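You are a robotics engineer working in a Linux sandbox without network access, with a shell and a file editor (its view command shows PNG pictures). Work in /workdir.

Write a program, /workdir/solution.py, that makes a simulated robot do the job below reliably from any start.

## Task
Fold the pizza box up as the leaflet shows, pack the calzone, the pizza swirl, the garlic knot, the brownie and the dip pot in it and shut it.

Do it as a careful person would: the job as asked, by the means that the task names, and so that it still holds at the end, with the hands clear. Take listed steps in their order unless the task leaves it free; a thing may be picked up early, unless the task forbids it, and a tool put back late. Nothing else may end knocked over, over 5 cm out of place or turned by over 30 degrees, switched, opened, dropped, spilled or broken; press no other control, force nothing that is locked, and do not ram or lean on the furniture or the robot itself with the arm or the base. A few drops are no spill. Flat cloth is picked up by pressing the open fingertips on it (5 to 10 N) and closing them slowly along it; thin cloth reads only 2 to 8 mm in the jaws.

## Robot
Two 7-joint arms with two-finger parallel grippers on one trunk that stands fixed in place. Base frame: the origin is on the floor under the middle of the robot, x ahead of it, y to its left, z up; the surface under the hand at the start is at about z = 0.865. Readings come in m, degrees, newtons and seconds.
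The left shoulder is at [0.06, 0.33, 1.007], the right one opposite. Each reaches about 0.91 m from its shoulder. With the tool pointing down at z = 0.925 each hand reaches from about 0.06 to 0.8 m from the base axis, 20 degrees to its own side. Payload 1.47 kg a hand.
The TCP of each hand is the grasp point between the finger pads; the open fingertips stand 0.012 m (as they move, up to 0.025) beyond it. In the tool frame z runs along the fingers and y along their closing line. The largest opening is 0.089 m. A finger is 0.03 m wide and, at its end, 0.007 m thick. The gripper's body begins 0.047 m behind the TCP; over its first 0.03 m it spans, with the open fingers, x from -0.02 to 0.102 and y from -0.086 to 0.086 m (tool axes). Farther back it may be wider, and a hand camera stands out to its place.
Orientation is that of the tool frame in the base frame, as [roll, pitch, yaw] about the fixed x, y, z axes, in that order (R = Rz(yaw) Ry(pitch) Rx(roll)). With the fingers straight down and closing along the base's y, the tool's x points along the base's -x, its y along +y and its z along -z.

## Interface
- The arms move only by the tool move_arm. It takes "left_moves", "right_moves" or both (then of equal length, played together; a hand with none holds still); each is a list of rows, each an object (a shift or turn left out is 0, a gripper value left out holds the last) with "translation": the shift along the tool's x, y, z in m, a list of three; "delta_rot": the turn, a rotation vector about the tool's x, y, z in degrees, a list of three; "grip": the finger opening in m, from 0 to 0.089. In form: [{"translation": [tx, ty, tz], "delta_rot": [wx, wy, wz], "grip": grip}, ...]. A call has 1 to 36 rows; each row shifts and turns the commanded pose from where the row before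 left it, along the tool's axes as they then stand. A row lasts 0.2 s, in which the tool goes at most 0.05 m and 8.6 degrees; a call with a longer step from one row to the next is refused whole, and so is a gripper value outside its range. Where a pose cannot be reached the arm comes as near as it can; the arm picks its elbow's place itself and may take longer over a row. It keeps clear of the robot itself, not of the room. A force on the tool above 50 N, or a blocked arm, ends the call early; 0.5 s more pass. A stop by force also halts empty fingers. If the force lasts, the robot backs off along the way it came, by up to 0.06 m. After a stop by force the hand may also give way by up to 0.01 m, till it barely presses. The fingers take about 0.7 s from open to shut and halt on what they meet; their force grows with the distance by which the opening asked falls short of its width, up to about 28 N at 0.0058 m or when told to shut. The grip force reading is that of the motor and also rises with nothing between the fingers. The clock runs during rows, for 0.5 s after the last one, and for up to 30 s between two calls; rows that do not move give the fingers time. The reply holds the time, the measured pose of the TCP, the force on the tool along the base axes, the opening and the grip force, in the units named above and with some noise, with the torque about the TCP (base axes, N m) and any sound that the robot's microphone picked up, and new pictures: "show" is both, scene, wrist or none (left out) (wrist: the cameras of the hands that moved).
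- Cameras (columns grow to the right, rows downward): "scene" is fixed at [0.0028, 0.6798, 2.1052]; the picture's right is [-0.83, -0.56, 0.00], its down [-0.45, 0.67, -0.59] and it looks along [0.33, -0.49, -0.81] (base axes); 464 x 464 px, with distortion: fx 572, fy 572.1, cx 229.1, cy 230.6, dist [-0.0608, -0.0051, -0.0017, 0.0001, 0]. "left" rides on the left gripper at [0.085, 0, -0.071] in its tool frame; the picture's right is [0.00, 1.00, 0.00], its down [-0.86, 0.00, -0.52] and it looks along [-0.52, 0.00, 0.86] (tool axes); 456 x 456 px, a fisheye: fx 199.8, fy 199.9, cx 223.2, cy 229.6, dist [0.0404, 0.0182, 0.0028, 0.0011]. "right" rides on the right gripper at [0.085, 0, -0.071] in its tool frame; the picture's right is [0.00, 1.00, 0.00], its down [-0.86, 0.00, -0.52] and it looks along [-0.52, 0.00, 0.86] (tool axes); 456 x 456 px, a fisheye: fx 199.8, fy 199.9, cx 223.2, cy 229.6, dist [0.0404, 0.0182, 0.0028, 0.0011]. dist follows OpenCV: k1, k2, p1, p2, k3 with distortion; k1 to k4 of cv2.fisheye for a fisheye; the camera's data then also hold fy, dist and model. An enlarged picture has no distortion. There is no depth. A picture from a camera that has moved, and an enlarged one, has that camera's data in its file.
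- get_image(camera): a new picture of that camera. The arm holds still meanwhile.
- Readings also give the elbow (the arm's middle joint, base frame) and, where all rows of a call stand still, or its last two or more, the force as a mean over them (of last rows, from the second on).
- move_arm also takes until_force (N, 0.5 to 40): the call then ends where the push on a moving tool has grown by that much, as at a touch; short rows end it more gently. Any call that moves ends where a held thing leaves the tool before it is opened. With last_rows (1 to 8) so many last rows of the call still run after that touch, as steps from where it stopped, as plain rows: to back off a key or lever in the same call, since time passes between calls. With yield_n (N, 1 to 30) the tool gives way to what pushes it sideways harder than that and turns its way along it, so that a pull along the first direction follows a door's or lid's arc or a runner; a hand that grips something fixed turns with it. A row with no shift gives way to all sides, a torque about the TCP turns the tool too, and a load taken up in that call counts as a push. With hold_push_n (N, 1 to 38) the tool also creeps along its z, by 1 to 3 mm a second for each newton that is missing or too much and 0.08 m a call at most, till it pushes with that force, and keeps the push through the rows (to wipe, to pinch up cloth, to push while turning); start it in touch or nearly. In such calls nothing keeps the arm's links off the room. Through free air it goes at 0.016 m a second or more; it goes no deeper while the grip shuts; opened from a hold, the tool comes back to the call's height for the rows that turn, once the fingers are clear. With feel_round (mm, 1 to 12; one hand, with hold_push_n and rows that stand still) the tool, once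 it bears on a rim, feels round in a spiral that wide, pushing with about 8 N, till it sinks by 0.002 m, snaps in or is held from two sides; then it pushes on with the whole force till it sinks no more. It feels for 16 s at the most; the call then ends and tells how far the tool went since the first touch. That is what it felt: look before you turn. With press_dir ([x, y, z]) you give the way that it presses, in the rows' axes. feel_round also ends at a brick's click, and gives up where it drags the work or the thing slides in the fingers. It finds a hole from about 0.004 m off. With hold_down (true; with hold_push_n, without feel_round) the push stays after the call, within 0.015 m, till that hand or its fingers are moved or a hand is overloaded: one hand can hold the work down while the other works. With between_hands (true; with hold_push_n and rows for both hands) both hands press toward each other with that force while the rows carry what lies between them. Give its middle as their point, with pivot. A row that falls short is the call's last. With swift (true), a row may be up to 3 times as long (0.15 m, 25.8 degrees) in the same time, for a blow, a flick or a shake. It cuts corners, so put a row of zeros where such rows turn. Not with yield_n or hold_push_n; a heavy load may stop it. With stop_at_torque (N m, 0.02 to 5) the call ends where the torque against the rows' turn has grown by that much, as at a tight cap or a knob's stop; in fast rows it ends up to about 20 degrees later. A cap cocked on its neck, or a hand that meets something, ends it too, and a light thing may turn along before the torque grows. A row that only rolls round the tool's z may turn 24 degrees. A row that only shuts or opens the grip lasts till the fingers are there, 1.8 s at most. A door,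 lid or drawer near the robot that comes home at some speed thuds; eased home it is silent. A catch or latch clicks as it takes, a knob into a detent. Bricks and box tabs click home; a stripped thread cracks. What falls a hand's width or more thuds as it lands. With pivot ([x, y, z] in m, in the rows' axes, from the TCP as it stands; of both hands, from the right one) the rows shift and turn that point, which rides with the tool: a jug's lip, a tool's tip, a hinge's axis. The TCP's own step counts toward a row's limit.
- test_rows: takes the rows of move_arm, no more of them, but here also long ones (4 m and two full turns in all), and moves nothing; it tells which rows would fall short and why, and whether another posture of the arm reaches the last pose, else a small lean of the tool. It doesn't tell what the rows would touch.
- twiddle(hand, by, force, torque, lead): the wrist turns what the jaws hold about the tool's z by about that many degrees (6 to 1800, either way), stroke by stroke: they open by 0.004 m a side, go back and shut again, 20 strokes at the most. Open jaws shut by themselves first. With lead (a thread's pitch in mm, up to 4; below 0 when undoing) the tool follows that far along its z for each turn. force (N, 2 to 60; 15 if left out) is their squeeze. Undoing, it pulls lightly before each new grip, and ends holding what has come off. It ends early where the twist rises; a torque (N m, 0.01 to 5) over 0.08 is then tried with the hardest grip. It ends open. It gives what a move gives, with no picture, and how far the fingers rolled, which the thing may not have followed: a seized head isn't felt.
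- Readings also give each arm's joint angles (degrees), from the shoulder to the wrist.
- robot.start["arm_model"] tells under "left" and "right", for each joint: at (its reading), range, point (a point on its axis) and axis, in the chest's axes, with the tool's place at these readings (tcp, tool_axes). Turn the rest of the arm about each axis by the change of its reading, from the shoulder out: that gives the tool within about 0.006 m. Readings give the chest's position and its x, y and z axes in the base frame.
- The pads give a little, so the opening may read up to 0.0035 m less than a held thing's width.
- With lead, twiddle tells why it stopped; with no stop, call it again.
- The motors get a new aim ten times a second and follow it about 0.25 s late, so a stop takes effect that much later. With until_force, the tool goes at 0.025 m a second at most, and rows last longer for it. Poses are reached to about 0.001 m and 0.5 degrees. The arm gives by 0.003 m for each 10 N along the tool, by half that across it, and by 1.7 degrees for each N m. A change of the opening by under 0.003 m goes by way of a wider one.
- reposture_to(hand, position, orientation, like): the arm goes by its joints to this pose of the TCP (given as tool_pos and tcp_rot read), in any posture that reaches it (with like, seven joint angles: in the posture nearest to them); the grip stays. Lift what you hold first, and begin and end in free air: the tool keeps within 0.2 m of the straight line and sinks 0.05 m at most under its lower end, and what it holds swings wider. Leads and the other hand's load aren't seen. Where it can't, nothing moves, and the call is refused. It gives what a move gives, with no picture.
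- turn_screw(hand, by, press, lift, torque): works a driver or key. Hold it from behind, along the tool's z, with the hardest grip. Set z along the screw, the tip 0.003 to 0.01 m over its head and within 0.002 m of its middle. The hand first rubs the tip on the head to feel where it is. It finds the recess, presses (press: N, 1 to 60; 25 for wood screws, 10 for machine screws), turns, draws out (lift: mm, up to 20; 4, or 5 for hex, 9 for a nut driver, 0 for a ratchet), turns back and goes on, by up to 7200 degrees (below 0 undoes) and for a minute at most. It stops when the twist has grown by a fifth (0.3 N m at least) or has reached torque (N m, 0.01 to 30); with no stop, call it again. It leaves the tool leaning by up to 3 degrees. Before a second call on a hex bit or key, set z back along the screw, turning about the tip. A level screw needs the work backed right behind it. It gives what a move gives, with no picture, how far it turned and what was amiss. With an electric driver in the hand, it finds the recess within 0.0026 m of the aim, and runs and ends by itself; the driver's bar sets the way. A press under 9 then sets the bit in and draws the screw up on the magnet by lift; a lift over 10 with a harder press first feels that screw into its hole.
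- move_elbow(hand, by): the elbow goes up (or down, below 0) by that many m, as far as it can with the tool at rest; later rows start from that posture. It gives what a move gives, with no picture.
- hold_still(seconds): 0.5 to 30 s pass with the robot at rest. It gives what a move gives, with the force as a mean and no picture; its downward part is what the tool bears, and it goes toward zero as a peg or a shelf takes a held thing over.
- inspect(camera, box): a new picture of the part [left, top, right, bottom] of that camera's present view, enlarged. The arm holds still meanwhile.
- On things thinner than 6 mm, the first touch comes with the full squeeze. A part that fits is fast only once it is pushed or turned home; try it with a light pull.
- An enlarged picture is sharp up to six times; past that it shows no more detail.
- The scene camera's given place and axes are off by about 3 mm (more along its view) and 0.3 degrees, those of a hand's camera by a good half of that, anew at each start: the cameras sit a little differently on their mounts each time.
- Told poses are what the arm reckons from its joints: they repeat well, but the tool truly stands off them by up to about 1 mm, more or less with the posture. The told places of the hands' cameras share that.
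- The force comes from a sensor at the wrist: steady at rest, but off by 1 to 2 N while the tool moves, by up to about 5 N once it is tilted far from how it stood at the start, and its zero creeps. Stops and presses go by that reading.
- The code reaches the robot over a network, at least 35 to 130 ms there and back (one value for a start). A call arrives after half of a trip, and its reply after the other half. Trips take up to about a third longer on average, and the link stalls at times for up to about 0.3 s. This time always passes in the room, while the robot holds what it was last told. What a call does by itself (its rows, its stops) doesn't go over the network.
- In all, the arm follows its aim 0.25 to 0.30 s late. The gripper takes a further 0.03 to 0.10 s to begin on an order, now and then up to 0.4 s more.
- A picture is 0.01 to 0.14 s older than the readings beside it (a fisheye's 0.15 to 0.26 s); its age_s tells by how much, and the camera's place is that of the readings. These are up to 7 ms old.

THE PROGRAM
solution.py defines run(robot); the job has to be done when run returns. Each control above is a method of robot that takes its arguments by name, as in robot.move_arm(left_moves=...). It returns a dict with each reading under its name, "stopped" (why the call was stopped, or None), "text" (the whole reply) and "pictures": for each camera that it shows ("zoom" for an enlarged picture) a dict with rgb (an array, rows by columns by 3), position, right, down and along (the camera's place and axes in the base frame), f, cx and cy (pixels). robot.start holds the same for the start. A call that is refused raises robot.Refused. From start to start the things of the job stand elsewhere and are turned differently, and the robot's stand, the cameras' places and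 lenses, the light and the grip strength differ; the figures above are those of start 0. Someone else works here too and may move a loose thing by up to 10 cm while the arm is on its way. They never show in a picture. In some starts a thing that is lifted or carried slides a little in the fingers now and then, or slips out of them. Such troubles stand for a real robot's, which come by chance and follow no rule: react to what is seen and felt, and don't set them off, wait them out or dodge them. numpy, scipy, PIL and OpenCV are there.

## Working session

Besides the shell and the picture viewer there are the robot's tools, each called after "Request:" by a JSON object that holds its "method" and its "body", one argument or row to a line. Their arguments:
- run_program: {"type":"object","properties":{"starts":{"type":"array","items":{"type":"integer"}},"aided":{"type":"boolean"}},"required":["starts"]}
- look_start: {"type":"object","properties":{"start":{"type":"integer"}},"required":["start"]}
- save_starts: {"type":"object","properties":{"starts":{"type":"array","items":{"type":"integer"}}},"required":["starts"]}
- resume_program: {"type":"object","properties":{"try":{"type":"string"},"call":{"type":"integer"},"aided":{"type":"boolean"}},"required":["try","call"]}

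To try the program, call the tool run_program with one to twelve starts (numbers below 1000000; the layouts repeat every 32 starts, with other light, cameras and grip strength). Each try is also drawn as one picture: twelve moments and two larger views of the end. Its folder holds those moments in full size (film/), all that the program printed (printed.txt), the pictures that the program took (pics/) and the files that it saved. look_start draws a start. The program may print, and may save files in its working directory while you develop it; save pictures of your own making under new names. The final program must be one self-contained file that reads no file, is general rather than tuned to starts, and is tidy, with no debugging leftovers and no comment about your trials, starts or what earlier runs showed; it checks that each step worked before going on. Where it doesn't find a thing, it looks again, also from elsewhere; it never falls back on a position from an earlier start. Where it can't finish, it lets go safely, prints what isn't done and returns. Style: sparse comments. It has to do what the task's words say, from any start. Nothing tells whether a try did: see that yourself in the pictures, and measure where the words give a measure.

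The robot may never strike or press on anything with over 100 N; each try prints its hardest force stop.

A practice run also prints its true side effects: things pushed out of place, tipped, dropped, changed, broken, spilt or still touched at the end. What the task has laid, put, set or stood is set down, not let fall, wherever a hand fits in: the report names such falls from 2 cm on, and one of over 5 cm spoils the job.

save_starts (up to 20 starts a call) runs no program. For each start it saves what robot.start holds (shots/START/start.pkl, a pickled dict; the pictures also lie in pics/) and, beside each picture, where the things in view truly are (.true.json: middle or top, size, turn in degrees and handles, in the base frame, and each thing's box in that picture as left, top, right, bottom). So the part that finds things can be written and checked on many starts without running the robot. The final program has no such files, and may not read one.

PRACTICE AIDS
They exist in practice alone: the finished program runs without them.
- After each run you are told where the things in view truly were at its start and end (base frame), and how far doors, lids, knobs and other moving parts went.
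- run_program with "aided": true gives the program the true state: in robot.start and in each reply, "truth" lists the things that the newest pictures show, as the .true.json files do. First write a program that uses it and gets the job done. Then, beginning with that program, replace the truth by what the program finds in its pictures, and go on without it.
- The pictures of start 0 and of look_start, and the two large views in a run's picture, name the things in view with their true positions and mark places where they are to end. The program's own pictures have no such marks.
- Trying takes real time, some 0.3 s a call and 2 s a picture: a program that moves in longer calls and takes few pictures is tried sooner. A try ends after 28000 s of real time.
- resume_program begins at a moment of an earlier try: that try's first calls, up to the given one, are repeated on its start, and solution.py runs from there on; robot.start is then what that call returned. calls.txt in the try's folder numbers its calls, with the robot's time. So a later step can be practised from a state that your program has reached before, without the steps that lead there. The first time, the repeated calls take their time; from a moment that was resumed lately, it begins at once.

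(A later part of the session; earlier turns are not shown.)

Request:
{"method": "run_program", "body": {
  "starts": [124,125,126,127,128,129,130,131,132,133,134,135],
  "aided": true
}}

```text
start 124: the program ran to its end; ended at 596 s after 268 calls; force stops 0; side effects: none; picture: runs/068_start124/film.png
truly, at the start (base frame, m): pizza box middle [0.569, -0.313, 0.866], turned -61.0 degrees; calzone middle [0.465, 0.085, 0.888], turned 1.0 degrees; pizza box inside top [0.571, -0.313, 0.868], turned -61.0 degrees; pizza swirl middle [0.5, -0.07, 0.886], turned -89.0 degrees; garlic knot middle [0.418, -0.065, 0.888], turned -89.0 degrees; brownie middle [0.422, 0.013, 0.887], turned -89.0 degrees; dip pot middle [0.504, 0.009, 0.888], turned -89.0 degrees; serving board middle [0.462, 0.011, 0.871], turned -93.0 degrees; pizza box left front ear middle [0.414, -0.272, 0.866], turned to -0.0 degrees (shut 90.0, open 0.0); pizza box left side middle [0.517, -0.216, 0.866], turned to 0.0 degrees (shut 90.0, open 0.0); pizza box inner wall middle [0.42, -0.395, 0.866], turned to 0.0 degrees (shut 90.0, open 0.0); pizza box wall top middle [0.444, -0.382, 0.866], turned to -0.0 degrees (shut 90.0, open 0.0); pizza box front wall middle [0.468, -0.369, 0.866], turned to -0.0 degrees (shut 90.0, open 0.0); slice of bread middle [0.695, 0.09, 0.893], turned -80.0 degrees; pizza box left back ear middle [0.618, -0.161, 0.866], turned to 0.0 degrees (shut 90.0, open 0.0); pizza box right front ear middle [0.519, -0.467, 0.866], turned to -0.0 degrees (shut 90.0, open 0.0)
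truly, at the end (base frame, m): pizza box right lid wing middle [0.433, -0.306, 0.893], turned to 94.9 degrees (shut 90.0, open 0.0); pizza box left lid wing middle [0.439, -0.145, 0.893], turned to 93.5 degrees (shut 90.0, open 0.0); pizza box right side middle [0.429, -0.312, 0.891], turned to 90.4 degrees (shut 90.0, open 0.0); pizza box left side middle [0.434, -0.139, 0.891], turned to 89.8 degrees (shut 90.0, open 0.0); pizza box lid middle [0.439, -0.226, 0.912], turned to 94.2 degrees (shut 90.0, open 0.0); pizza box wall top middle [0.343, -0.223, 0.915], turned to 82.3 degrees (shut 90.0, open 0.0); pizza box back wall middle [0.524, -0.229, 0.891], turned to 87.5 degrees (shut 90.0, open 0.0); serving board middle [0.462, 0.011, 0.871], turned -93.0 degrees; pizza box lid flap middle [0.351, -0.223, 0.89], turned to 85.5 degrees (shut 90.0, open 0.0); pizza box inner wall middle [0.347, -0.223, 0.892], turned to 96.8 degrees (shut 90.0, open 0.0); pizza box front wall middle [0.34, -0.223, 0.891], turned to 89.5 degrees (shut 90.0, open 0.0); slice of bread middle [0.695, 0.09, 0.893], turned -80.0 degrees; wooden board middle [0.785, 0.07, 0.876], turned -2.0 degrees
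truly, parts that move: pizza box left front ear turns from 90 (shut) to 0 (open) degrees: -0 at the start, -47.7 to 153.5 on the way, 89.6 at the end; pizza box left side turns from 90 (shut) to 0 (open) degrees: 0 at the start, 0 to 151.7 on the way, 89.8 at the end; pizza box inner wall turns from 90 (shut) to 0 (open) degrees: 0 at the start, 0 to 109 on the way, 96.8 at the end; pizza box wall top turns from 90 (shut) to 0 (open) degrees: -0 at the start, -0 to 93 on the way, 82.3 at the end; pizza box front wall turns from 90 (shut) to 0 (open) degrees: -0 at the start, -0 to 90.5 on the way, 89.5 at the end; pizza box left back ear turns from 90 (shut) to 0 (open) degrees: 0 at the start, -47.7 to 156.4 on the way, 89.4 at the end; pizza box right front ear turns from 90 (shut) to 0 (open) degrees: -0 at the start, -62.3 to 158.7 on the way, 89.6 at the end; pizza box right side turns from 90 (shut) to 0 (open) degrees: 0 at the start, 0 to 156.1 on the way, 90.4 at the end

start 125: the program ran to its end; ended at 613 s after 282 calls; force stops 0; side effects: none; picture: runs/068_start125/film.png
truly, at the start (base frame, m): pizza box middle [0.496, -0.224, 0.866], turned -114.0 degrees; calzone middle [0.477, 0.218, 0.888], turned -5.0 degrees; pizza box inside top [0.497, -0.225, 0.868], turned -114.0 degrees; pizza swirl middle [0.494, 0.06, 0.886], turned -95.0 degrees; garlic knot middle [0.413, 0.075, 0.888], turned -95.0 degrees; brownie middle [0.425, 0.152, 0.887], turned -95.0 degrees; dip pot middle [0.506, 0.139, 0.888], turned -95.0 degrees; pizza box wall top middle [0.365, -0.166, 0.866], turned to -0.0 degrees (shut 90.0, open 0.0); pizza box inner wall middle [0.34, -0.155, 0.866], turned to -0.0 degrees (shut 90.0, open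 0.0); pizza box front wall middle [0.39, -0.177, 0.866], turned to -0.0 degrees (shut 90.0, open 0.0); pizza box right front ear middle [0.344, -0.278, 0.866], turned to -0.0 degrees (shut 90.0, open 0.0); pizza box left front ear middle [0.433, -0.075, 0.866], turned to -0.0 degrees (shut 90.0, open 0.0); serving board middle [0.465, 0.145, 0.871], turned -99.0 degrees; pizza box right side middle [0.451, -0.325, 0.866], turned to 0.0 degrees (shut 90.0, open 0.0); pizza box left side middle [0.54, -0.123, 0.866], turned to 0.0 degrees (shut 90.0, open 0.0); pizza box back wall middle [0.602, -0.27, 0.866], turned to -0.0 degrees (shut 90.0, open 0.0)
truly, at the end (base frame, m): pizza box left lid wing middle [0.44, -0.092, 0.894], turned to 93.1 degrees (shut 90.0, open 0.0); pizza box right lid wing middle [0.434, -0.254, 0.894], turned to 93.9 degrees (shut 90.0, open 0.0); pizza box left side middle [0.436, -0.087, 0.891], turned to 89.9 degrees (shut 90.0, open 0.0); pizza box right side middle [0.43, -0.259, 0.891], turned to 90.5 degrees (shut 90.0, open 0.0); pizza box lid middle [0.44, -0.173, 0.913], turned to 93.6 degrees (shut 90.0, open 0.0); pizza box wall top middle [0.345, -0.17, 0.915], turned to 83.9 degrees (shut 90.0, open 0.0); pizza box back wall middle [0.526, -0.177, 0.891], turned to 87.5 degrees (shut 90.0, open 0.0); pizza box inner wall middle [0.349, -0.17, 0.892], turned to 95.2 degrees (shut 90.0, open 0.0); pizza box front wall middle [0.341, -0.17, 0.891], turned to 89.4 degrees (shut 90.0, open 0.0); serving board middle [0.465, 0.145, 0.871], turned -99.0 degrees; slice of bread middle [0.695, 0.19, 0.893], turned -80.0 degrees
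truly, parts that move: pizza box wall top turns from 90 (shut) to 0 (open) degrees: -0 at the start, -0 to 92.9 on the way, 83.9 at the end; pizza box inner wall turns from 90 (shut) to 0 (open) degrees: -0 at the start, -0 to 108.3 on the way, 95.2 at the end; pizza box front wall turns from 90 (shut) to 0 (open) degrees: -0 at the start, -0 to 90.5 on the way, 89.4 at the end; pizza box right front ear turns from 90 (shut) to 0 (open) degrees: -0 at the start, -68.4 to 157.2 on the way, 89.6 at the end; pizza box left front ear turns from 90 (shut) to 0 (open) degrees: -0 at the start, -70.5 to 153.8 on the way, 89.6 at the end; pizza box right side turns from 90 (shut) to 0 (open) degrees: 0 at the start, 0 to 157.6 on the way, 90.5 at the end; pizza box left side turns from 90 (shut) to 0 (open) degrees: 0 at the start, 0 to 158.3 on the way, 89.9 at the end; pizza box back wall turns from 90 (shut) to 0 (open) degrees: -0 at the start, -0.2 to 90.5 on the way, 87.5 at the end

start 126: the program ran to its end; ended at 582 s after 264 calls; force stops 0; side effects: none; picture: runs/068_start126/film.png
truly, at the start (base frame, m): pizza box middle [0.592, -0.263, 0.866], turned -110.0 degrees; calzone middle [0.591, 0.225, 0.888], turned -16.0 degrees; pizza box inside top [0.594, -0.264, 0.868], turned -110.0 degrees; pizza swirl middle [0.577, 0.066, 0.886], turned -106.0 degrees; garlic knot middle [0.5, 0.097, 0.888], turned -106.0 degrees; brownie middle [0.528, 0.17, 0.887], turned -106.0 degrees; dip pot middle [0.605, 0.141, 0.888], turned -106.0 degrees; pizza box inner wall middle [0.433, -0.205, 0.866], turned to -0.0 degrees (shut 90.0, open 0.0); pizza box wall top middle [0.458, -0.214, 0.866], turned to -0.0 degrees (shut 90.0,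 open 0.0); pizza box front wall middle [0.484, -0.224, 0.866], turned to -0.0 degrees (shut 90.0, open 0.0); pizza box left front ear middle [0.52, -0.119, 0.866], turned to -0.0 degrees (shut 90.0, open 0.0); serving board middle [0.565, 0.156, 0.871], turned -110.0 degrees; pizza box right front ear middle [0.444, -0.327, 0.866], turned to -0.0 degrees (shut 90.0, open 0.0); pizza box left side middle [0.631, -0.16, 0.866], turned to 0.0 degrees (shut 90.0, open 0.0); pizza box right side middle [0.554, -0.367, 0.866], turned to 0.0 degrees (shut 90.0, open 0.0)
truly, at the end (base frame, m): pizza box right lid wing middle [0.54, -0.251, 0.893], turned to 96.6 degrees (shut 90.0, open 0.0); pizza box left lid wing middle [0.546, -0.09, 0.893], turned to 92.8 degrees (shut 90.0, open 0.0); pizza box right side middle [0.536, -0.257, 0.891], turned to 90.2 degrees (shut 90.0, open 0.0); pizza box left side middle [0.543, -0.084, 0.891], turned to 89.4 degrees (shut 90.0, open 0.0); pizza box lid middle [0.546, -0.171, 0.912], turned to 93.4 degrees (shut 90.0, open 0.0); pizza box wall top middle [0.451, -0.167, 0.915], turned to 81.2 degrees (shut 90.0, open 0.0); pizza box back wall middle [0.631, -0.175, 0.891], turned to 88.2 degrees (shut 90.0, open 0.0); pizza box lid flap middle [0.459, -0.167, 0.89], turned to 86.4 degrees (shut 90.0, open 0.0); pizza box inner wall middle [0.454, -0.167, 0.892], turned to 97.8 degrees (shut 90.0, open 0.0); pizza box front wall middle [0.447, -0.167, 0.891], turned to 89.5 degrees (shut 90.0, open 0.0); serving board middle [0.565, 0.156, 0.871], turned -110.0 degrees; slice of bread middle [0.795, 0.09, 0.893], turned -80.0 degrees; wooden board middle [0.885, 0.07, 0.876], turned -2.0 degrees; bread roll middle [0.945, 0.06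, 0.91]
truly, parts that move: pizza box inner wall turns from 90 (shut) to 0 (open) degrees: -0 at the start, -0 to 109.4 on the way, 97.8 at the end; pizza box wall top turns from 90 (shut) to 0 (open) degrees: -0 at the start, -0 to 92.7 on the way, 81.2 at the end; pizza box front wall turns from 90 (shut) to 0 (open) degrees: -0 at the start, -0.1 to 90.5 on the way, 89.5 at the end; pizza box left front ear turns from 90 (shut) to 0 (open) degrees: -0 at the start, -59.5 to 157.8 on the way, 89.6 at the end; pizza box right front ear turns from 90 (shut) to 0 (open) degrees: -0 at the start, -71.4 to 156.1 on the way, 89.6 at the end; pizza box left side turns from 90 (shut) to 0 (open) degrees: 0 at the start, 0 to 155 on the way, 89.4 at the end; pizza box right side turns from 90 (shut) to 0 (open) degrees: 0 at the start, 0 to 158.6 on the way, 90.2 at the end; pizza box left back ear turns from 90 (shut) to 0 (open) degrees: 0 at the start, -59.5 to 155.3 on the way, 89.4 at the end

start 127: the program ran to its end; ended at 675 s after 316 calls; force stops 0; side effects: none; picture: runs/068_start127/film.png
truly, at the start (base frame, m): pizza box middle [0.53, -0.027, 0.866], turned -82.0 degrees; calzone middle [0.441, 0.408, 0.888], turned -7.0 degrees; pizza box inside top [0.532, -0.027, 0.868], turned -82.0 degrees; pizza swirl middle [0.453, 0.25, 0.886], turned -97.0 degrees; garlic knot middle [0.373, 0.267, 0.888], turned -97.0 degrees; brownie middle [0.388, 0.344, 0.887], turned -97.0 degrees; dip pot middle [0.468, 0.328, 0.888], turned -97.0 degrees; pizza box wall top middle [0.389, -0.047, 0.866], turned to -0.0 degrees (shut 90.0, open 0.0); pizza box front wall middle [0.416, -0.043, 0.866], turned to -0.0 degrees (shut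 90.0, open 0.0); pizza box inner wall middle [0.362, -0.051, 0.866], turned to 0.0 degrees (shut 90.0, open 0.0); pizza box left front ear middle [0.399, 0.066, 0.866], turned to -0.0 degrees (shut 90.0, open 0.0); serving board middle [0.427, 0.336, 0.871], turned -101.0 degrees; pizza box left side middle [0.515, 0.082, 0.866], turned to 0.0 degrees (shut 90.0, open 0.0); pizza box right front ear middle [0.429, -0.153, 0.866], turned to -0.0 degrees (shut 90.0, open 0.0); pizza box right side middle [0.546, -0.137, 0.866], turned to 0.0 degrees (shut 90.0, open 0.0); pizza box back wall middle [0.645, -0.011, 0.866], turned to -0.0 degrees (shut 90.0, open 0.0)
truly, at the end (base frame, m): pizza box right lid wing middle [0.478, -0.183, 0.894], turned to 94.5 degrees (shut 90.0, open 0.0); pizza box left lid wing middle [0.484, -0.022, 0.894], turned to 93.9 degrees (shut 90.0, open 0.0); pizza box right side middle [0.474, -0.188, 0.891], turned to 90.8 degrees (shut 90.0, open 0.0); pizza box left side middle [0.48, -0.016, 0.891], turned to 90.2 degrees (shut 90.0, open 0.0); pizza box lid middle [0.484, -0.103, 0.913], turned to 93.6 degrees (shut 90.0, open 0.0); pizza box wall top middle [0.388, -0.099, 0.915], turned to 82.0 degrees (shut 90.0, open 0.0); pizza box back wall middle [0.57, -0.106, 0.891], turned to 87.4 degrees (shut 90.0, open 0.0); pizza box lid flap middle [0.397, -0.099, 0.892], turned to 86.1 degrees (shut 90.0, open 0.0); pizza box inner wall middle [0.392, -0.099, 0.892], turned to 97.0 degrees (shut 90.0, open 0.0); pizza box front wall middle [0.385, -0.099, 0.891], turned to 89.5 degrees (shut 90.0, open 0.0); slice of bread middle [0.645, 0.29, 0.893], turned -80.0 degrees; serving board middle [0.427, 0.336, 0.871], turned -101.0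 degrees; wooden board middle [0.735, 0.27, 0.876], turned -2.0 degrees; bread roll middle [0.795, 0.26, 0.91]
truly, parts that move: pizza box wall top turns from 90 (shut) to 0 (open) degrees: -0 at the start, -0 to 92 on the way, 82 at the end; pizza box front wall turns from 90 (shut) to 0 (open) degrees: -0 at the start, -0 to 90.5 on the way, 89.5 at the end; pizza box inner wall turns from 90 (shut) to 0 (open) degrees: 0 at the start, 0 to 109.8 on the way, 97 at the end; pizza box left front ear turns from 90 (shut) to 0 (open) degrees: -0 at the start, -69 to 156.3 on the way, 89.6 at the end; pizza box left side turns from 90 (shut) to 0 (open) degrees: 0 at the start, 0 to 157.8 on the way, 90.2 at the end; pizza box right front ear turns from 90 (shut) to 0 (open) degrees: -0 at the start, -68 to 158.8 on the way, 89.6 at the end; pizza box right side turns from 90 (shut) to 0 (open) degrees: 0 at the start, 0 to 157.6 on the way, 90.8 at the end; pizza box back wall turns from 90 (shut) to 0 (open) degrees: -0 at the start, -0.2 to 90.5 on the way, 87.4 at the end

start 128: the program ran to its end; ended at 634 s after 267 calls; force stops 0; side effects: none; picture: runs/068_start128/film.png
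truly, at the start (base frame, m): pizza box middle [0.454, -0.167, 0.866], turned -86.0 degrees; calzone middle [0.4, 0.377, 0.888], turned 11.0 degrees; pizza box inside top [0.456, -0.166, 0.868], turned -86.0 degrees; pizza swirl middle [0.459, 0.229, 0.886], turned -79.0 degrees; garlic knot middle [0.377, 0.221, 0.888], turned -79.0 degrees; brownie middle [0.368, 0.299, 0.887], turned -79.0 degrees; dip pot middle [0.45, 0.308, 0.888], turned -79.0 degrees; pizza box left front ear middle [0.329, -0.065, 0.866], turned to -0.0 degrees (shut 90.0, open 0.0); pizza box left side middle [0.447, -0.056, 0.866], turned to 0.0 degrees (shut 90.0, open 0.0); pizza box front wall middle [0.339, -0.175, 0.866], turned to -0.0 degrees (shut 90.0, open 0.0); pizza box wall top middle [0.312, -0.177, 0.866], turned to -0.0 degrees (shut 90.0, open 0.0); pizza box inner wall middle [0.285, -0.179, 0.866], turned to -0.0 degrees (shut 90.0, open 0.0); pizza box left back ear middle [0.561, -0.048, 0.866], turned to 0.0 degrees (shut 90.0, open 0.0); pizza box right front ear middle [0.345, -0.285, 0.866], turned to -0.0 degrees (shut 90.0, open 0.0); pizza box back wall middle [0.57, -0.158, 0.866], turned to -0.0 degrees (shut 90.0, open 0.0); pizza box right side middle [0.462, -0.277, 0.866], turned to 0.0 degrees (shut 90.0, open 0.0)
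truly, at the end (base frame, m): pizza box right lid wing middle [0.433, -0.231, 0.894], turned to 95.0 degrees (shut 90.0, open 0.0); pizza box left lid wing middle [0.437, -0.071, 0.894], turned to 95.2 degrees (shut 90.0, open 0.0); pizza box right side middle [0.428, -0.237, 0.891], turned to 91.5 degrees (shut 90.0, open 0.0); pizza box left side middle [0.433, -0.065, 0.891], turned to 90.4 degrees (shut 90.0, open 0.0); pizza box lid middle [0.438, -0.151, 0.913], turned to 93.4 degrees (shut 90.0, open 0.0); pizza box wall top middle [0.342, -0.149, 0.915], turned to 83.1 degrees (shut 90.0, open 0.0); pizza box back wall middle [0.523, -0.153, 0.891], turned to 87.4 degrees (shut 90.0, open 0.0); pizza box inner wall middle [0.346, -0.149, 0.892], turned to 96.0 degrees (shut 90.0, open 0.0); pizza box front wall middle [0.339, -0.149, 0.891], turned to 89.4 degrees (shut 90.0, open 0.0); slice of bread middle [0.645, 0.24, 0.893], turned -80.0 degrees; serving board middle [0.408, 0.303, 0.871], turned -83.0 degrees; wooden board middle [0.735, 0.22, 0.876], turned -2.0 degrees
truly, parts that move: pizza box left front ear turns from 90 (shut) to 0 (open) degrees: -0 at the start, -68.4 to 155.7 on the way, 89.6 at the end; pizza box left side turns from 90 (shut) to 0 (open) degrees: 0 at the start, 0 to 157.7 on the way, 90.4 at the end; pizza box front wall turns from 90 (shut) to 0 (open) degrees: -0 at the start, -0 to 90.5 on the way, 89.4 at the end; pizza box wall top turns from 90 (shut) to 0 (open) degrees: -0 at the start, -0 to 92.6 on the way, 83.1 at the end; pizza box inner wall turns from 90 (shut) to 0 (open) degrees: -0 at the start, -0 to 109.2 on the way, 96 at the end; pizza box left back ear turns from 90 (shut) to 0 (open) degrees: 0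 at the start, -68.4 to 152.2 on the way, 89.4 at the end; pizza box right front ear turns from 90 (shut) to 0 (open) degrees: -0 at the start, -70.6 to 157.6 on the way, 89.6 at the end; pizza box back wall turns from 90 (shut) to 0 (open) degrees: -0 at the start, -0.2 to 90.5 on the way, 87.4 at the end

start 129: the program ran to its end; ended at 585 s after 270 calls; force stops 0; side effects: none; picture: runs/068_start129/film.png
truly, at the start (base frame, m): pizza box middle [0.497, -0.105, 0.866], turned -81.0 degrees; calzone middle [0.481, 0.266, 0.888], turned 0.0 degrees; pizza box inside top [0.498, -0.105, 0.868], turned -81.0 degrees; pizza swirl middle [0.511, 0.109, 0.886], turned -90.0 degrees; garlic knot middle [0.429, 0.118, 0.888], turned -90.0 degrees; brownie middle [0.435, 0.195, 0.887], turned -90.0 degrees; dip pot middle [0.517, 0.189, 0.888], turned -90.0 degrees; serving board middle [0.475, 0.192, 0.871], turned -94.0 degrees; pizza box front wall middle [0.382, -0.123, 0.866], turned to -0.0 degrees (shut 90.0, open 0.0); pizza box wall top middle [0.355, -0.127, 0.866], turned to -0.0 degrees (shut 90.0, open 0.0); pizza box inner wall middle [0.329, -0.131, 0.866], turned to -0.0 degrees (shut 90.0, open 0.0); pizza box left front ear middle [0.364, -0.014, 0.866], turned to -0.0 degrees (shut 90.0, open 0.0); pizza box right front ear middle [0.398, -0.232, 0.866], turned to -0.0 degrees (shut 90.0, open 0.0); pizza box left side middle [0.48, 0.004, 0.866], turned to 0.0 degrees (shut 90.0, open 0.0); pizza box right side middle [0.514, -0.214, 0.866], turned to 0.0 degrees (shut 90.0, open 0.0); slice of bread middle [0.695, 0.24, 0.893], turned -80.0 degrees
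truly, at the end (base frame, m): pizza box left lid wing middle [0.444, -0.066, 0.893], turned to 93.8 degrees (shut 90.0, open 0.0); pizza box right lid wing middle [0.435, -0.227, 0.893], turned to 93.4 degrees (shut 90.0, open 0.0); pizza box left side middle [0.44, -0.06, 0.891], turned to 90.0 degrees (shut 90.0, open 0.0); pizza box right side middle [0.431, -0.232, 0.891], turned to 91.5 degrees (shut 90.0, open 0.0); pizza box lid middle [0.442, -0.146, 0.912], turned to 94.0 degrees (shut 90.0, open 0.0); pizza box wall top middle [0.347, -0.141, 0.915], turned to 83.7 degrees (shut 90.0, open 0.0); pizza box back wall middle [0.528, -0.151, 0.891], turned to 87.5 degrees (shut 90.0, open 0.0); pizza box lid flap middle [0.355, -0.142, 0.89], turned to 85.7 degrees (shut 90.0, open 0.0); pizza box inner wall middle [0.351, -0.142, 0.892], turned to 95.4 degrees (shut 90.0, open 0.0); pizza box front wall middle [0.343, -0.141, 0.891], turned to 89.4 degrees (shut 90.0, open 0.0); serving board middle [0.475, 0.192, 0.871], turned -94.0 degrees; slice of bread middle [0.695, 0.24, 0.893], turned -80.0 degrees
truly, parts that move: pizza box front wall turns from 90 (shut) to 0 (open) degrees: -0 at the start, -0 to 90.5 on the way, 89.4 at the end; pizza box wall top turns from 90 (shut) to 0 (open) degrees: -0 at the start, -0 to 92.3 on the way, 83.7 at the end; pizza box inner wall turns from 90 (shut) to 0 (open) degrees: -0 at the start, -0 to 109.1 on the way, 95.4 at the end; pizza box left front ear turns from 90 (shut) to 0 (open) degrees: -0 at the start, -69.4 to 154.9 on the way, 89.6 at the end; pizza box right front ear turns from 90 (shut) to 0 (open) degrees: -0 at the start, -69.6 to 158.1 on the way, 89.6 at the end; pizza box left side turns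 from 90 (shut) to 0 (open) degrees: 0 at the start, 0 to 158 on the way, 90 at the end; pizza box right side turns from 90 (shut) to 0 (open) degrees: 0 at the start, 0 to 158 on the way, 91.5 at the end; pizza box right back ear turns from 90 (shut) to 0 (open) degrees: 0 at the start, -69.6 to 156.8 on the way, 89.5 at the end

start 130: the program ran to its end; ended at 608 s after 270 calls; force stops 0; side effects: none; picture: runs/068_start130/film.png
truly, at the start (base frame, m): pizza box middle [0.478, -0.191, 0.866], turned -77.0 degrees; calzone middle [0.353, 0.154, 0.888], turned 13.0 degrees; pizza box inside top [0.48, -0.191, 0.868], turned -77.0 degrees; pizza swirl middle [0.418, 0.008, 0.886], turned -77.0 degrees; garlic knot middle [0.337, -0.003, 0.888], turned -77.0 degrees; brownie middle [0.324, 0.074, 0.887], turned -77.0 degrees; dip pot middle [0.405, 0.087, 0.888], turned -77.0 degrees; pizza box front wall middle [0.365, -0.217, 0.867], turned to 0.0 degrees (shut 90.0, open 0.0); pizza box wall top middle [0.339, -0.223, 0.867], turned to -0.0 degrees (shut 90.0, open 0.0); pizza box inner wall middle [0.312, -0.229, 0.867], turned to -0.0 degrees (shut 90.0, open 0.0); pizza box left front ear middle [0.339, -0.11, 0.867], turned to -0.0 degrees (shut 90.0, open 0.0); serving board middle [0.364, 0.081, 0.871], turned -81.0 degrees; pizza box left side middle [0.453, -0.083, 0.867], turned to 0.0 degrees (shut 90.0, open 0.0); pizza box right front ear middle [0.389, -0.325, 0.867], turned to 0.0 degrees (shut 90.0, open 0.0); pizza box right side middle [0.503, -0.299, 0.866], turned to 0.0 degrees (shut 90.0, open 0.0); slice of bread middle [0.595, 0.14, 0.893], turned -80.0 degrees
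truly, at the end (base frame, m): pizza box left lid wing middle [0.433, -0.1, 0.894], turned to 93.6 degrees (shut 90.0, open 0.0); pizza box right lid wing middle [0.434, -0.261, 0.894], turned to 95.4 degrees (shut 90.0, open 0.0); pizza box left side middle [0.429, -0.095, 0.891], turned to 90.0 degrees (shut 90.0, open 0.0); pizza box right side middle [0.43, -0.267, 0.891], turned to 90.9 degrees (shut 90.0, open 0.0); pizza box lid middle [0.437, -0.181, 0.913], turned to 93.7 degrees (shut 90.0, open 0.0); pizza box wall top middle [0.341, -0.182, 0.915], turned to 86.2 degrees (shut 90.0, open 0.0); pizza box back wall middle [0.522, -0.18, 0.891], turned to 87.5 degrees (shut 90.0, open 0.0); pizza box lid flap middle [0.349, -0.182, 0.891], turned to 86.0 degrees (shut 90.0, open 0.0); pizza box inner wall middle [0.345, -0.182, 0.891], turned to 93.0 degrees (shut 90.0, open 0.0); pizza box front wall middle [0.338, -0.182, 0.891], turned to 89.4 degrees (shut 90.0, open 0.0); serving board middle [0.364, 0.081, 0.871], turned -81.0 degrees; slice of bread middle [0.595, 0.14, 0.893], turned -80.0 degrees; wooden board middle [0.685, 0.12, 0.876], turned -2.0 degrees; bread roll middle [0.745, 0.11, 0.91]
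truly, parts that move: pizza box front wall turns from 90 (shut) to 0 (open) degrees: 0 at the start, 0 to 90.5 on the way, 89.4 at the end; pizza box wall top turns from 90 (shut) to 0 (open) degrees: -0 at the start, -0 to 91.8 on the way, 86.2 at the end; pizza box inner wall turns from 90 (shut) to 0 (open) degrees: -0 at the start, -0 to 109.9 on the way, 93 at the end; pizza box left front ear turns from 90 (shut) to 0 (open) degrees: -0 at the start, -65.8 to 154.6 on the way, 89.6 at the end; pizza box left side turns from 90 (shut) to 0 (open) degrees: 0 at the start, 0 to 156.9 on the way, 90 at the end; pizza box right front ear turns from 90 (shut) to 0 (open) degrees: 0 at the start, -70.5 to 158.1 on the way, 89.6 at the end; pizza box right side turns from 90 (shut) to 0 (open) degrees: 0 at the start, 0 to 158.3 on the way, 90.9 at the end; pizza box right back ear turns from 90 (shut) to 0 (open) degrees: 0 at the start, -70.5 to 154.1 on the way, 89.5 at the end

start 131: the program ran to its end; ended at 584 s after 262 calls; force stops 0; side effects: none; picture: runs/068_start131/film.png
truly, at the start (base frame, m): pizza box middle [0.465, -0.267, 0.866], turned -82.0 degrees; calzone middle [0.435, 0.161, 0.888], turned -6.0 degrees; pizza box inside top [0.466, -0.267, 0.868], turned -82.0 degrees; pizza swirl middle [0.45, 0.003, 0.886], turned -96.0 degrees; garlic knot middle [0.37, 0.019, 0.888], turned -96.0 degrees; brownie middle [0.383, 0.096, 0.887], turned -96.0 degrees; dip pot middle [0.464, 0.082, 0.888], turned -96.0 degrees; serving board middle [0.422, 0.089, 0.871], turned -100.0 degrees; pizza box front wall middle [0.35, -0.284, 0.866], turned to -0.0 degrees (shut 90.0, open 0.0); pizza box left side middle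 [0.449, -0.158, 0.866], turned to 0.0 degrees (shut 90.0, open 0.0); pizza box wall top middle [0.323, -0.288, 0.866], turned to -0.0 degrees (shut 90.0, open 0.0); pizza box right side middle [0.481, -0.377, 0.866], turned to 0.0 degrees (shut 90.0, open 0.0); pizza box left front ear middle [0.333, -0.175, 0.866], turned to -0.0 degrees (shut 90.0, open 0.0); pizza box back wall middle [0.579, -0.251, 0.866], turned to -0.0 degrees (shut 90.0, open 0.0); pizza box inner wall middle [0.296, -0.291, 0.866], turned to -0.0 degrees (shut 90.0, open 0.0); pizza box right front ear middle [0.364, -0.393, 0.866], turned to -0.0 degrees (shut 90.0, open 0.0)
truly, at the end (base frame, m): pizza box right lid wing middle [0.435, -0.257, 0.894], turned to 95.5 degrees (shut 90.0, open 0.0); pizza box left lid wing middle [0.44, -0.095, 0.894], turned to 92.8 degrees (shut 90.0, open 0.0); pizza box right side middle [0.43, -0.262, 0.891], turned to 91.5 degrees (shut 90.0, open 0.0); pizza box left side middle [0.436, -0.09, 0.891], turned to 89.9 degrees (shut 90.0, open 0.0); pizza box lid middle [0.44, -0.177, 0.912], turned to 93.9 degrees (shut 90.0, open 0.0); pizza box wall top middle [0.345, -0.173, 0.915], turned to 83.0 degrees (shut 90.0, open 0.0); pizza box back wall middle [0.526, -0.179, 0.891], turned to 87.5 degrees (shut 90.0, open 0.0); pizza box lid flap middle [0.353, -0.174, 0.891], turned to 85.9 degrees (shut 90.0, open 0.0); pizza box inner wall middle [0.349, -0.173, 0.892], turned to 96.1 degrees (shut 90.0, open 0.0); pizza box front wall middle [0.341, -0.173, 0.891], turned to 89.4 degrees (shut 90.0, open 0.0); serving board middle [0.422, 0.089, 0.871], turned -100.0 degrees; slice of bread middle [0.645, 0.14, 0.893], turned -80.0 degrees; wooden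 board middle [0.735, 0.12, 0.876], turned -2.0 degrees; bread roll middle [0.795, 0.11, 0.91]
truly, parts that move: pizza box front wall turns from 90 (shut) to 0 (open) degrees: -0 at the start, -0 to 90.4 on the way, 89.4 at the end; pizza box left side turns from 90 (shut) to 0 (open) degrees: 0 at the start, 0 to 157.6 on the way, 89.9 at the end; pizza box wall top turns from 90 (shut) to 0 (open) degrees: -0 at the start, -0 to 90.5 on the way, 83 at the end; pizza box right side turns from 90 (shut) to 0 (open) degrees: 0 at the start, 0 to 157.9 on the way, 91.5 at the end; pizza box left front ear turns from 90 (shut) to 0 (open) degrees: -0 at the start, -67.9 to 154.4 on the way, 89.6 at the end; pizza box back wall turns from 90 (shut) to 0 (open) degrees: -0 at the start, -0.2 to 90.5 on the way, 87.5 at the end; pizza box inner wall turns from 90 (shut) to 0 (open) degrees: -0 at the start, -0 to 109.3 on the way, 96.1 at the end; pizza box right front ear turns from 90 (shut) to 0 (open) degrees: -0 at the start, -69.3 to 159.8 on the way, 89.6 at the end

start 132: the program ran to its end; ended at 617 s after 278 calls; force stops 0; side effects: none; picture: runs/068_start132/film.png
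truly, at the start (base frame, m): pizza box middle [0.513, -0.164, 0.866], turned -107.0 degrees; calzone middle [0.489, 0.097, 0.888], turned -174.0 degrees; pizza box inside top [0.514, -0.165, 0.868], turned -107.0 degrees; pizza swirl middle [0.442, 0.25, 0.886], turned 96.0 degrees; garlic knot middle [0.524, 0.25, 0.888], turned 96.0 degrees; brownie middle [0.527, 0.172, 0.887], turned 96.0 degrees; dip pot middle [0.445, 0.17, 0.888], turned 96.0 degrees; pizza box wall top middle [0.376, -0.123, 0.866], turned to -0.0 degrees (shut 90.0, open 0.0); pizza box inner wall middle [0.35, -0.115, 0.866], turned to -0.0 degrees (shut 90.0, open 0.0); pizza box front wall middle [0.402, -0.131, 0.866], turned to -0.0 degrees (shut 90.0, open 0.0); pizza box left front ear middle [0.432, -0.025, 0.866], turned to -0.0 degrees (shut 90.0, open 0.0); pizza box right front ear middle [0.368, -0.236, 0.866], turned to -0.0 degrees (shut 90.0, open 0.0); pizza box left side middle [0.545, -0.058, 0.866], turned to 0.0 degrees (shut 90.0, open 0.0); pizza box right side middle [0.48, -0.27, 0.866], turned to 0.0 degrees (shut 90.0, open 0.0); pizza box back wall middle [0.623, -0.198, 0.866], turned to -0.0 degrees (shut 90.0, open 0.0); pizza box left back ear middle [0.655, -0.092, 0.866], turned to 0.0 degrees (shut 90.0, open 0.0)
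truly, at the end (base frame, m): pizza box left lid wing middle [0.439, -0.099, 0.894], turned to 93.8 degrees (shut 90.0, open 0.0); pizza box right lid wing middle [0.435, -0.261, 0.894], turned to 94.4 degrees (shut 90.0, open 0.0); pizza box left side middle [0.435, -0.093, 0.891], turned to 90.0 degrees (shut 90.0, open 0.0); pizza box right side middle [0.431, -0.266, 0.891], turned to 91.4 degrees (shut 90.0, open 0.0); pizza box lid middle [0.44, -0.18, 0.913], turned to 93.6 degrees (shut 90.0, open 0.0); pizza box wall top middle [0.345, -0.178, 0.915], turned to 82.7 degrees (shut 90.0, open 0.0); pizza box back wall middle [0.526, -0.182, 0.891], turned to 87.5 degrees (shut 90.0, open 0.0); pizza box lid flap middle [0.353, -0.178, 0.892], turned to 86.1 degrees (shut 90.0, open 0.0); pizza box inner wall middle [0.348, -0.178, 0.892], turned to 96.4 degrees (shut 90.0, open 0.0); pizza box front wall middle [0.341, -0.178, 0.891], turned to 89.5 degrees (shut 90.0, open 0.0); serving board middle [0.487, 0.171, 0.871], turned 92.0 degrees; slice of bread middle [0.695, 0.14, 0.893], turned -80.0 degrees; wooden board middle [0.785, 0.12, 0.876], turned -2.0 degrees
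truly, parts that move: pizza box wall top turns from 90 (shut) to 0 (open) degrees: -0 at the start, -0 to 84.3 on the way, 82.7 at the end; pizza box inner wall turns from 90 (shut) to 0 (open) degrees: -0 at the start, -0 to 109.1 on the way, 96.4 at the end; pizza box front wall turns from 90 (shut) to 0 (open) degrees: -0 at the start, -0 to 90.4 on the way, 89.5 at the end; pizza box left front ear turns from 90 (shut) to 0 (open) degrees: -0 at the start, -68.9 to 154.8 on the way, 89.6 at the end; pizza box right front ear turns from 90 (shut) to 0 (open) degrees: -0 at the start, -70.4 to 158.8 on the way, 89.6 at the end; pizza box left side turns from 90 (shut) to 0 (open) degrees: 0 at the start, 0 to 157.8 on the way, 90 at the end; pizza box right side turns from 90 (shut) to 0 (open) degrees: 0 at the start, 0 to 158.3 on the way, 91.4 at the end; pizza box back wall turns from 90 (shut) to 0 (open) degrees: -0 at the start, -0.2 to 90.5 on the way, 87.5 at the end

start 133: the program ran to its end; ended at 621 s after 283 calls; force stops 0; side effects: none; picture: runs/068_start133/film.png
truly, at the start (base frame, m): pizza box middle [0.434, -0.132, 0.866], turned -77.0 degrees; calzone middle [0.344, 0.267, 0.888], turned 5.0 degrees; pizza box inside top [0.436, -0.132, 0.868], turned -77.0 degrees; pizza swirl middle [0.387, 0.114, 0.886], turned -85.0 degrees; garlic knot middle [0.305, 0.115, 0.888], turned -85.0 degrees; brownie middle [0.304, 0.193, 0.887], turned -85.0 degrees; dip pot middle [0.386, 0.194, 0.888], turned -85.0 degrees; serving board middle [0.344, 0.193, 0.871], turned -89.0 degrees; pizza box left side middle [0.409, -0.025, 0.866], turned to 0.0 degrees (shut 90.0, open 0.0); pizza box left back ear middle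 [0.521, 0.001, 0.866], turned to 0.0 degrees (shut 90.0, open 0.0); pizza box back wall middle [0.547, -0.106, 0.866], turned to -0.0 degrees (shut 90.0, open 0.0); pizza box front wall middle [0.322, -0.159, 0.866], turned to -0.0 degrees (shut 90.0, open 0.0); pizza box left front ear middle [0.295, -0.052, 0.866], turned to -0.0 degrees (shut 90.0, open 0.0); pizza box right side middle [0.46, -0.24, 0.866], turned to 0.0 degrees (shut 90.0, open 0.0); pizza box right back ear middle [0.572, -0.214, 0.866], turned to 0.0 degrees (shut 90.0, open 0.0); pizza box wall top middle [0.295, -0.165, 0.866], turned to -0.0 degrees (shut 90.0, open 0.0)
truly, at the end (base frame, m): pizza box right lid wing middle [0.464, -0.183, 0.892], turned to 94.7 degrees (shut 90.0, open 0.0); pizza box left lid wing middle [0.468, -0.022, 0.892], turned to 92.9 degrees (shut 90.0, open 0.0); pizza box right side middle [0.459, -0.189, 0.891], turned to 90.0 degrees (shut 90.0, open 0.0); pizza box left side middle [0.464, -0.016, 0.891], turned to 90.1 degrees (shut 90.0, open 0.0); pizza box lid middle [0.469, -0.103, 0.911], turned to 94.7 degrees (shut 90.0, open 0.0); pizza box wall top middle [0.373, -0.1, 0.915], turned to 82.8 degrees (shut 90.0, open 0.0); pizza box back wall middle [0.554, -0.105, 0.891], turned to 87.5 degrees (shut 90.0, open 0.0); pizza box inner wall middle [0.377, -0.101, 0.892], turned to 96.3 degrees (shut 90.0, open 0.0); pizza box lid flap middle [0.382, -0.101, 0.888], turned to 85.1 degrees (shut 90.0, open 0.0); pizza box front wall middle [0.37, -0.1, 0.891], turned to 89.4 degrees (shut 90.0, open 0.0); serving board middle [0.344, 0.193, 0.871], turned -89.0 degrees; slice of bread middle [0.595, 0.29, 0.893], turned -80.0 degrees; wooden board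 middle [0.685, 0.27, 0.876], turned -2.0 degrees; bread roll middle [0.745, 0.26, 0.91]
truly, parts that move: pizza box left side turns from 90 (shut) to 0 (open) degrees: 0 at the start, 0 to 157.7 on the way, 90.1 at the end; pizza box left back ear turns from 90 (shut) to 0 (open) degrees: 0 at the start, -68.6 to 154.3 on the way, 89.4 at the end; pizza box back wall turns from 90 (shut) to 0 (open) degrees: -0 at the start, -0.6 to 90.5 on the way, 87.5 at the end; pizza box front wall turns from 90 (shut) to 0 (open) degrees: -0 at the start, -0 to 90.5 on the way, 89.4 at the end; pizza box left front ear turns from 90 (shut) to 0 (open) degrees: -0 at the start, -68.6 to 156.2 on the way, 89.6 at the end; pizza box right side turns from 90 (shut) to 0 (open) degrees: 0 at the start, 0 to 158.7 on the way, 90 at the end; pizza box right back ear turns from 90 (shut) to 0 (open) degrees: 0 at the start, -71.6 to 155.1 on the way, 89.4 at the end; pizza box wall top turns from 90 (shut) to 0 (open) degrees: -0 at the start, -0 to 91.7 on the way, 82.8 at the end

start 134: the program ran to its end; ended at 617 s after 268 calls; force stops 0; side effects: none; picture: runs/068_start134/film.png
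truly, at the start (base frame, m): pizza box middle [0.528, -0.212, 0.866], turned -83.0 degrees; calzone middle [0.407, 0.019, 0.888], turned -173.0 degrees; pizza box inside top [0.53, -0.212, 0.868], turned -83.0 degrees; pizza swirl middle [0.358, 0.171, 0.886], turned 97.0 degrees; garlic knot middle [0.44, 0.173, 0.888], turned 97.0 degrees; brownie middle [0.444, 0.095, 0.887], turned 97.0 degrees; dip pot middle [0.362, 0.091, 0.888], turned 97.0 degrees; pizza box left front ear middle [0.399, -0.117, 0.866], turned to -0.0 degrees (shut 90.0, open 0.0); serving board middle [0.404, 0.093, 0.871], turned 93.0 degrees; pizza box wall top middle [0.386, -0.229, 0.866], turned to -0.0 degrees (shut 90.0, open 0.0); pizza box inner wall middle [0.359, -0.232, 0.866], turned to 0.0 degrees (shut 90.0, open 0.0); pizza box front wall middle [0.413, -0.226, 0.866], turned to -0.0 degrees (shut 90.0, open 0.0); pizza box left side middle [0.515, -0.102, 0.866], turned to 0.0 degrees (shut 90.0, open 0.0); pizza box right front ear middle [0.425, -0.336, 0.866], turned to -0.0 degrees (shut 90.0, open 0.0); pizza box right side middle [0.541, -0.322, 0.866], turned to 0.0 degrees (shut 90.0, open 0.0); pizza box left back ear middle [0.63, -0.089, 0.866], turned to 0.0 degrees (shut 90.0, open 0.0)
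truly, at the end (base frame, m): pizza box left lid wing middle [0.435, -0.1, 0.894], turned to 94.2 degrees (shut 90.0, open 0.0); pizza box right lid wing middle [0.433, -0.261, 0.894], turned to 94.4 degrees (shut 90.0, open 0.0); pizza box left side middle [0.431, -0.095, 0.891], turned to 91.4 degrees (shut 90.0, open 0.0); pizza box right side middle [0.429, -0.267, 0.891], turned to 90.0 degrees (shut 90.0, open 0.0); pizza box lid middle [0.437, -0.181, 0.913], turned to 93.6 degrees (shut 90.0, open 0.0); pizza box wall top middle [0.341, -0.179, 0.915], turned to 84.5 degrees (shut 90.0, open 0.0); pizza box back wall middle [0.522, -0.182, 0.891], turned to 87.5 degrees (shut 90.0, open 0.0); pizza box inner wall middle [0.345, -0.179, 0.892], turned to 94.6 degrees (shut 90.0, open 0.0); pizza box front wall middle [0.338, -0.179, 0.891], turned to 89.4 degrees (shut 90.0, open 0.0); serving board middle [0.404, 0.093, 0.871], turned 93.0 degrees; slice of bread middle [0.645, 0.14, 0.893], turned -80.0 degrees; wooden board middle [0.735, 0.12, 0.876], turned -2.0 degrees; bread roll middle [0.795, 0.11, 0.91]
truly, parts that move: pizza box left front ear turns from 90 (shut) to 0 (open) degrees: -0 at the start, -68.2 to 158.3 on the way, 89.6 at the end; pizza box wall top turns from 90 (shut) to 0 (open) degrees: -0 at the start, -0 to 92.4 on the way, 84.5 at the end; pizza box inner wall turns from 90 (shut) to 0 (open) degrees: 0 at the start, 0 to 108.8 on the way, 94.6 at the end; pizza box front wall turns from 90 (shut) to 0 (open) degrees: -0 at the start, -0 to 90.5 on the way, 89.4 at the end; pizza box left side turns from 90 (shut) to 0 (open) degrees: 0 at the start, 0 to 157.6 on the way, 91.4 at the end; pizza box right front ear turns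 from 90 (shut) to 0 (open) degrees: -0 at the start, -68.2 to 155.1 on the way, 89.6 at the end; pizza box right side turns from 90 (shut) to 0 (open) degrees: 0 at the start, 0 to 157.6 on the way, 90 at the end; pizza box left back ear turns from 90 (shut) to 0 (open) degrees: 0 at the start, -68.2 to 154 on the way, 89.5 at the end

start 135: the program ran to its end; ended at 1162 s after 598 calls; force stops 0; side effects: none; picture: runs/068_start135/film.png
truly, at the start (base frame, m): pizza box middle [0.4, -0.161, 0.866], turned -59.0 degrees; calzone middle [0.393, 0.297, 0.888], turned 2.0 degrees; pizza box inside top [0.401, -0.16, 0.868], turned -59.0 degrees; pizza swirl middle [0.428, 0.141, 0.886], turned -88.0 degrees; garlic knot middle [0.347, 0.146, 0.888], turned -88.0 degrees; brownie middle [0.35, 0.224, 0.887], turned -88.0 degrees; dip pot middle [0.432, 0.221, 0.888], turned -88.0 degrees; pizza box left side middle [0.343, -0.066, 0.866], turned to 0.0 degrees (shut 90.0, open 0.0); pizza box left back ear middle [0.441, -0.007, 0.866], turned to 0.0 degrees (shut 90.0, open 0.0); serving board middle [0.39, 0.223, 0.871], turned -92.0 degrees; pizza box back wall middle [0.499, -0.101, 0.866], turned to -0.0 degrees (shut 90.0, open 0.0); pizza box left lid wing middle [0.544, 0.044, 0.866], turned to 0.0 degrees (shut 90.0, open 0.0); pizza box left front ear middle [0.242, -0.127, 0.866], turned to -0.0 degrees (shut 90.0, open 0.0); pizza box lid middle [0.594, -0.044, 0.866], turned to 0.0 degrees (shut 90.0, open 0.0); pizza box front wall middle [0.301, -0.221, 0.866], turned to -0.0 degrees (shut 90.0, open 0.0); pizza box wall top middle [0.277, -0.235, 0.866], turned to -0.0 degrees (shut 90.0, open 0.0)
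truly, at the end (base frame, m): pizza box middle [0.436, -0.148, 0.866], turned -87.0 degrees; calzone middle [0.438, -0.147, 0.879], turned 92.0 degrees; pizza box inside top [0.437, -0.148, 0.868], turned -87.0 degrees; pizza swirl middle [0.491, -0.182, 0.877], turned -87.0 degrees; garlic knot middle [0.391, -0.186, 0.879], turned -87.0 degrees; brownie middle [0.388, -0.114, 0.878], turned -87.0 degrees; dip pot middle [0.494, -0.075, 0.889], turned -138.0 degrees; pizza box wall top middle [0.347, -0.153, 0.915], turned to 84.6 degrees (shut 90.0, open 0.0); pizza box inner wall middle [0.351, -0.152, 0.891], turned to 94.5 degrees (shut 90.0, open 0.0); pizza box front wall middle [0.344, -0.153, 0.891], turned to 89.4 degrees (shut 90.0, open 0.0); pizza box right side middle [0.44, -0.234, 0.891], turned to 90.4 degrees (shut 90.0, open 0.0); pizza box left side middle [0.431, -0.061, 0.891], turned to 89.9 degrees (shut 90.0, open 0.0); pizza box right back ear middle [0.526, -0.202, 0.89], turned to 90.6 degrees (shut 90.0, open 0.0); pizza box left back ear middle [0.522, -0.084, 0.89], turned to 86.7 degrees (shut 90.0, open 0.0); pizza box back wall middle [0.549, -0.142, 0.877], turned to 27.0 degrees (shut 90.0, open 0.0); serving board middle [0.39, 0.223, 0.871], turned -92.0 degrees
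truly, parts that move: pizza box left side turns from 90 (shut) to 0 (open) degrees: 0 at the start, 0 to 158.3 on the way, 89.9 at the end; pizza box left back ear turns from 90 (shut) to 0 (open) degrees: 0 at the start, -70.4 to 153.8 on the way, 86.7 at the end; pizza box back wall turns from 90 (shut) to 0 (open) degrees: -0 at the start, -0.2 to 86.8 on the way, 27 at the end; pizza box left lid wing turns from 90 (shut) to 0 (open) degrees: 0 at the start, 0 to 157.7 on the way, 93.7 at the end; pizza box left front ear turns from 90 (shut) to 0 (open) degrees: -0 at the start, -70.5 to 154.6 on the way, 89.6 at the end; pizza box lid turns from 90 (shut) to 0 (open) degrees: 0 at the start, -1 to 9.7 on the way, -0.8 at the end; pizza box front wall turns from 90 (shut) to 0 (open) degrees: -0 at the start, -0 to 90.5 on the way, 89.4 at the end; pizza box wall top turns from 90 (shut) to 0 (open) degrees: -0 at the start, -0 to 92.4 on the way, 84.6 at the end
```

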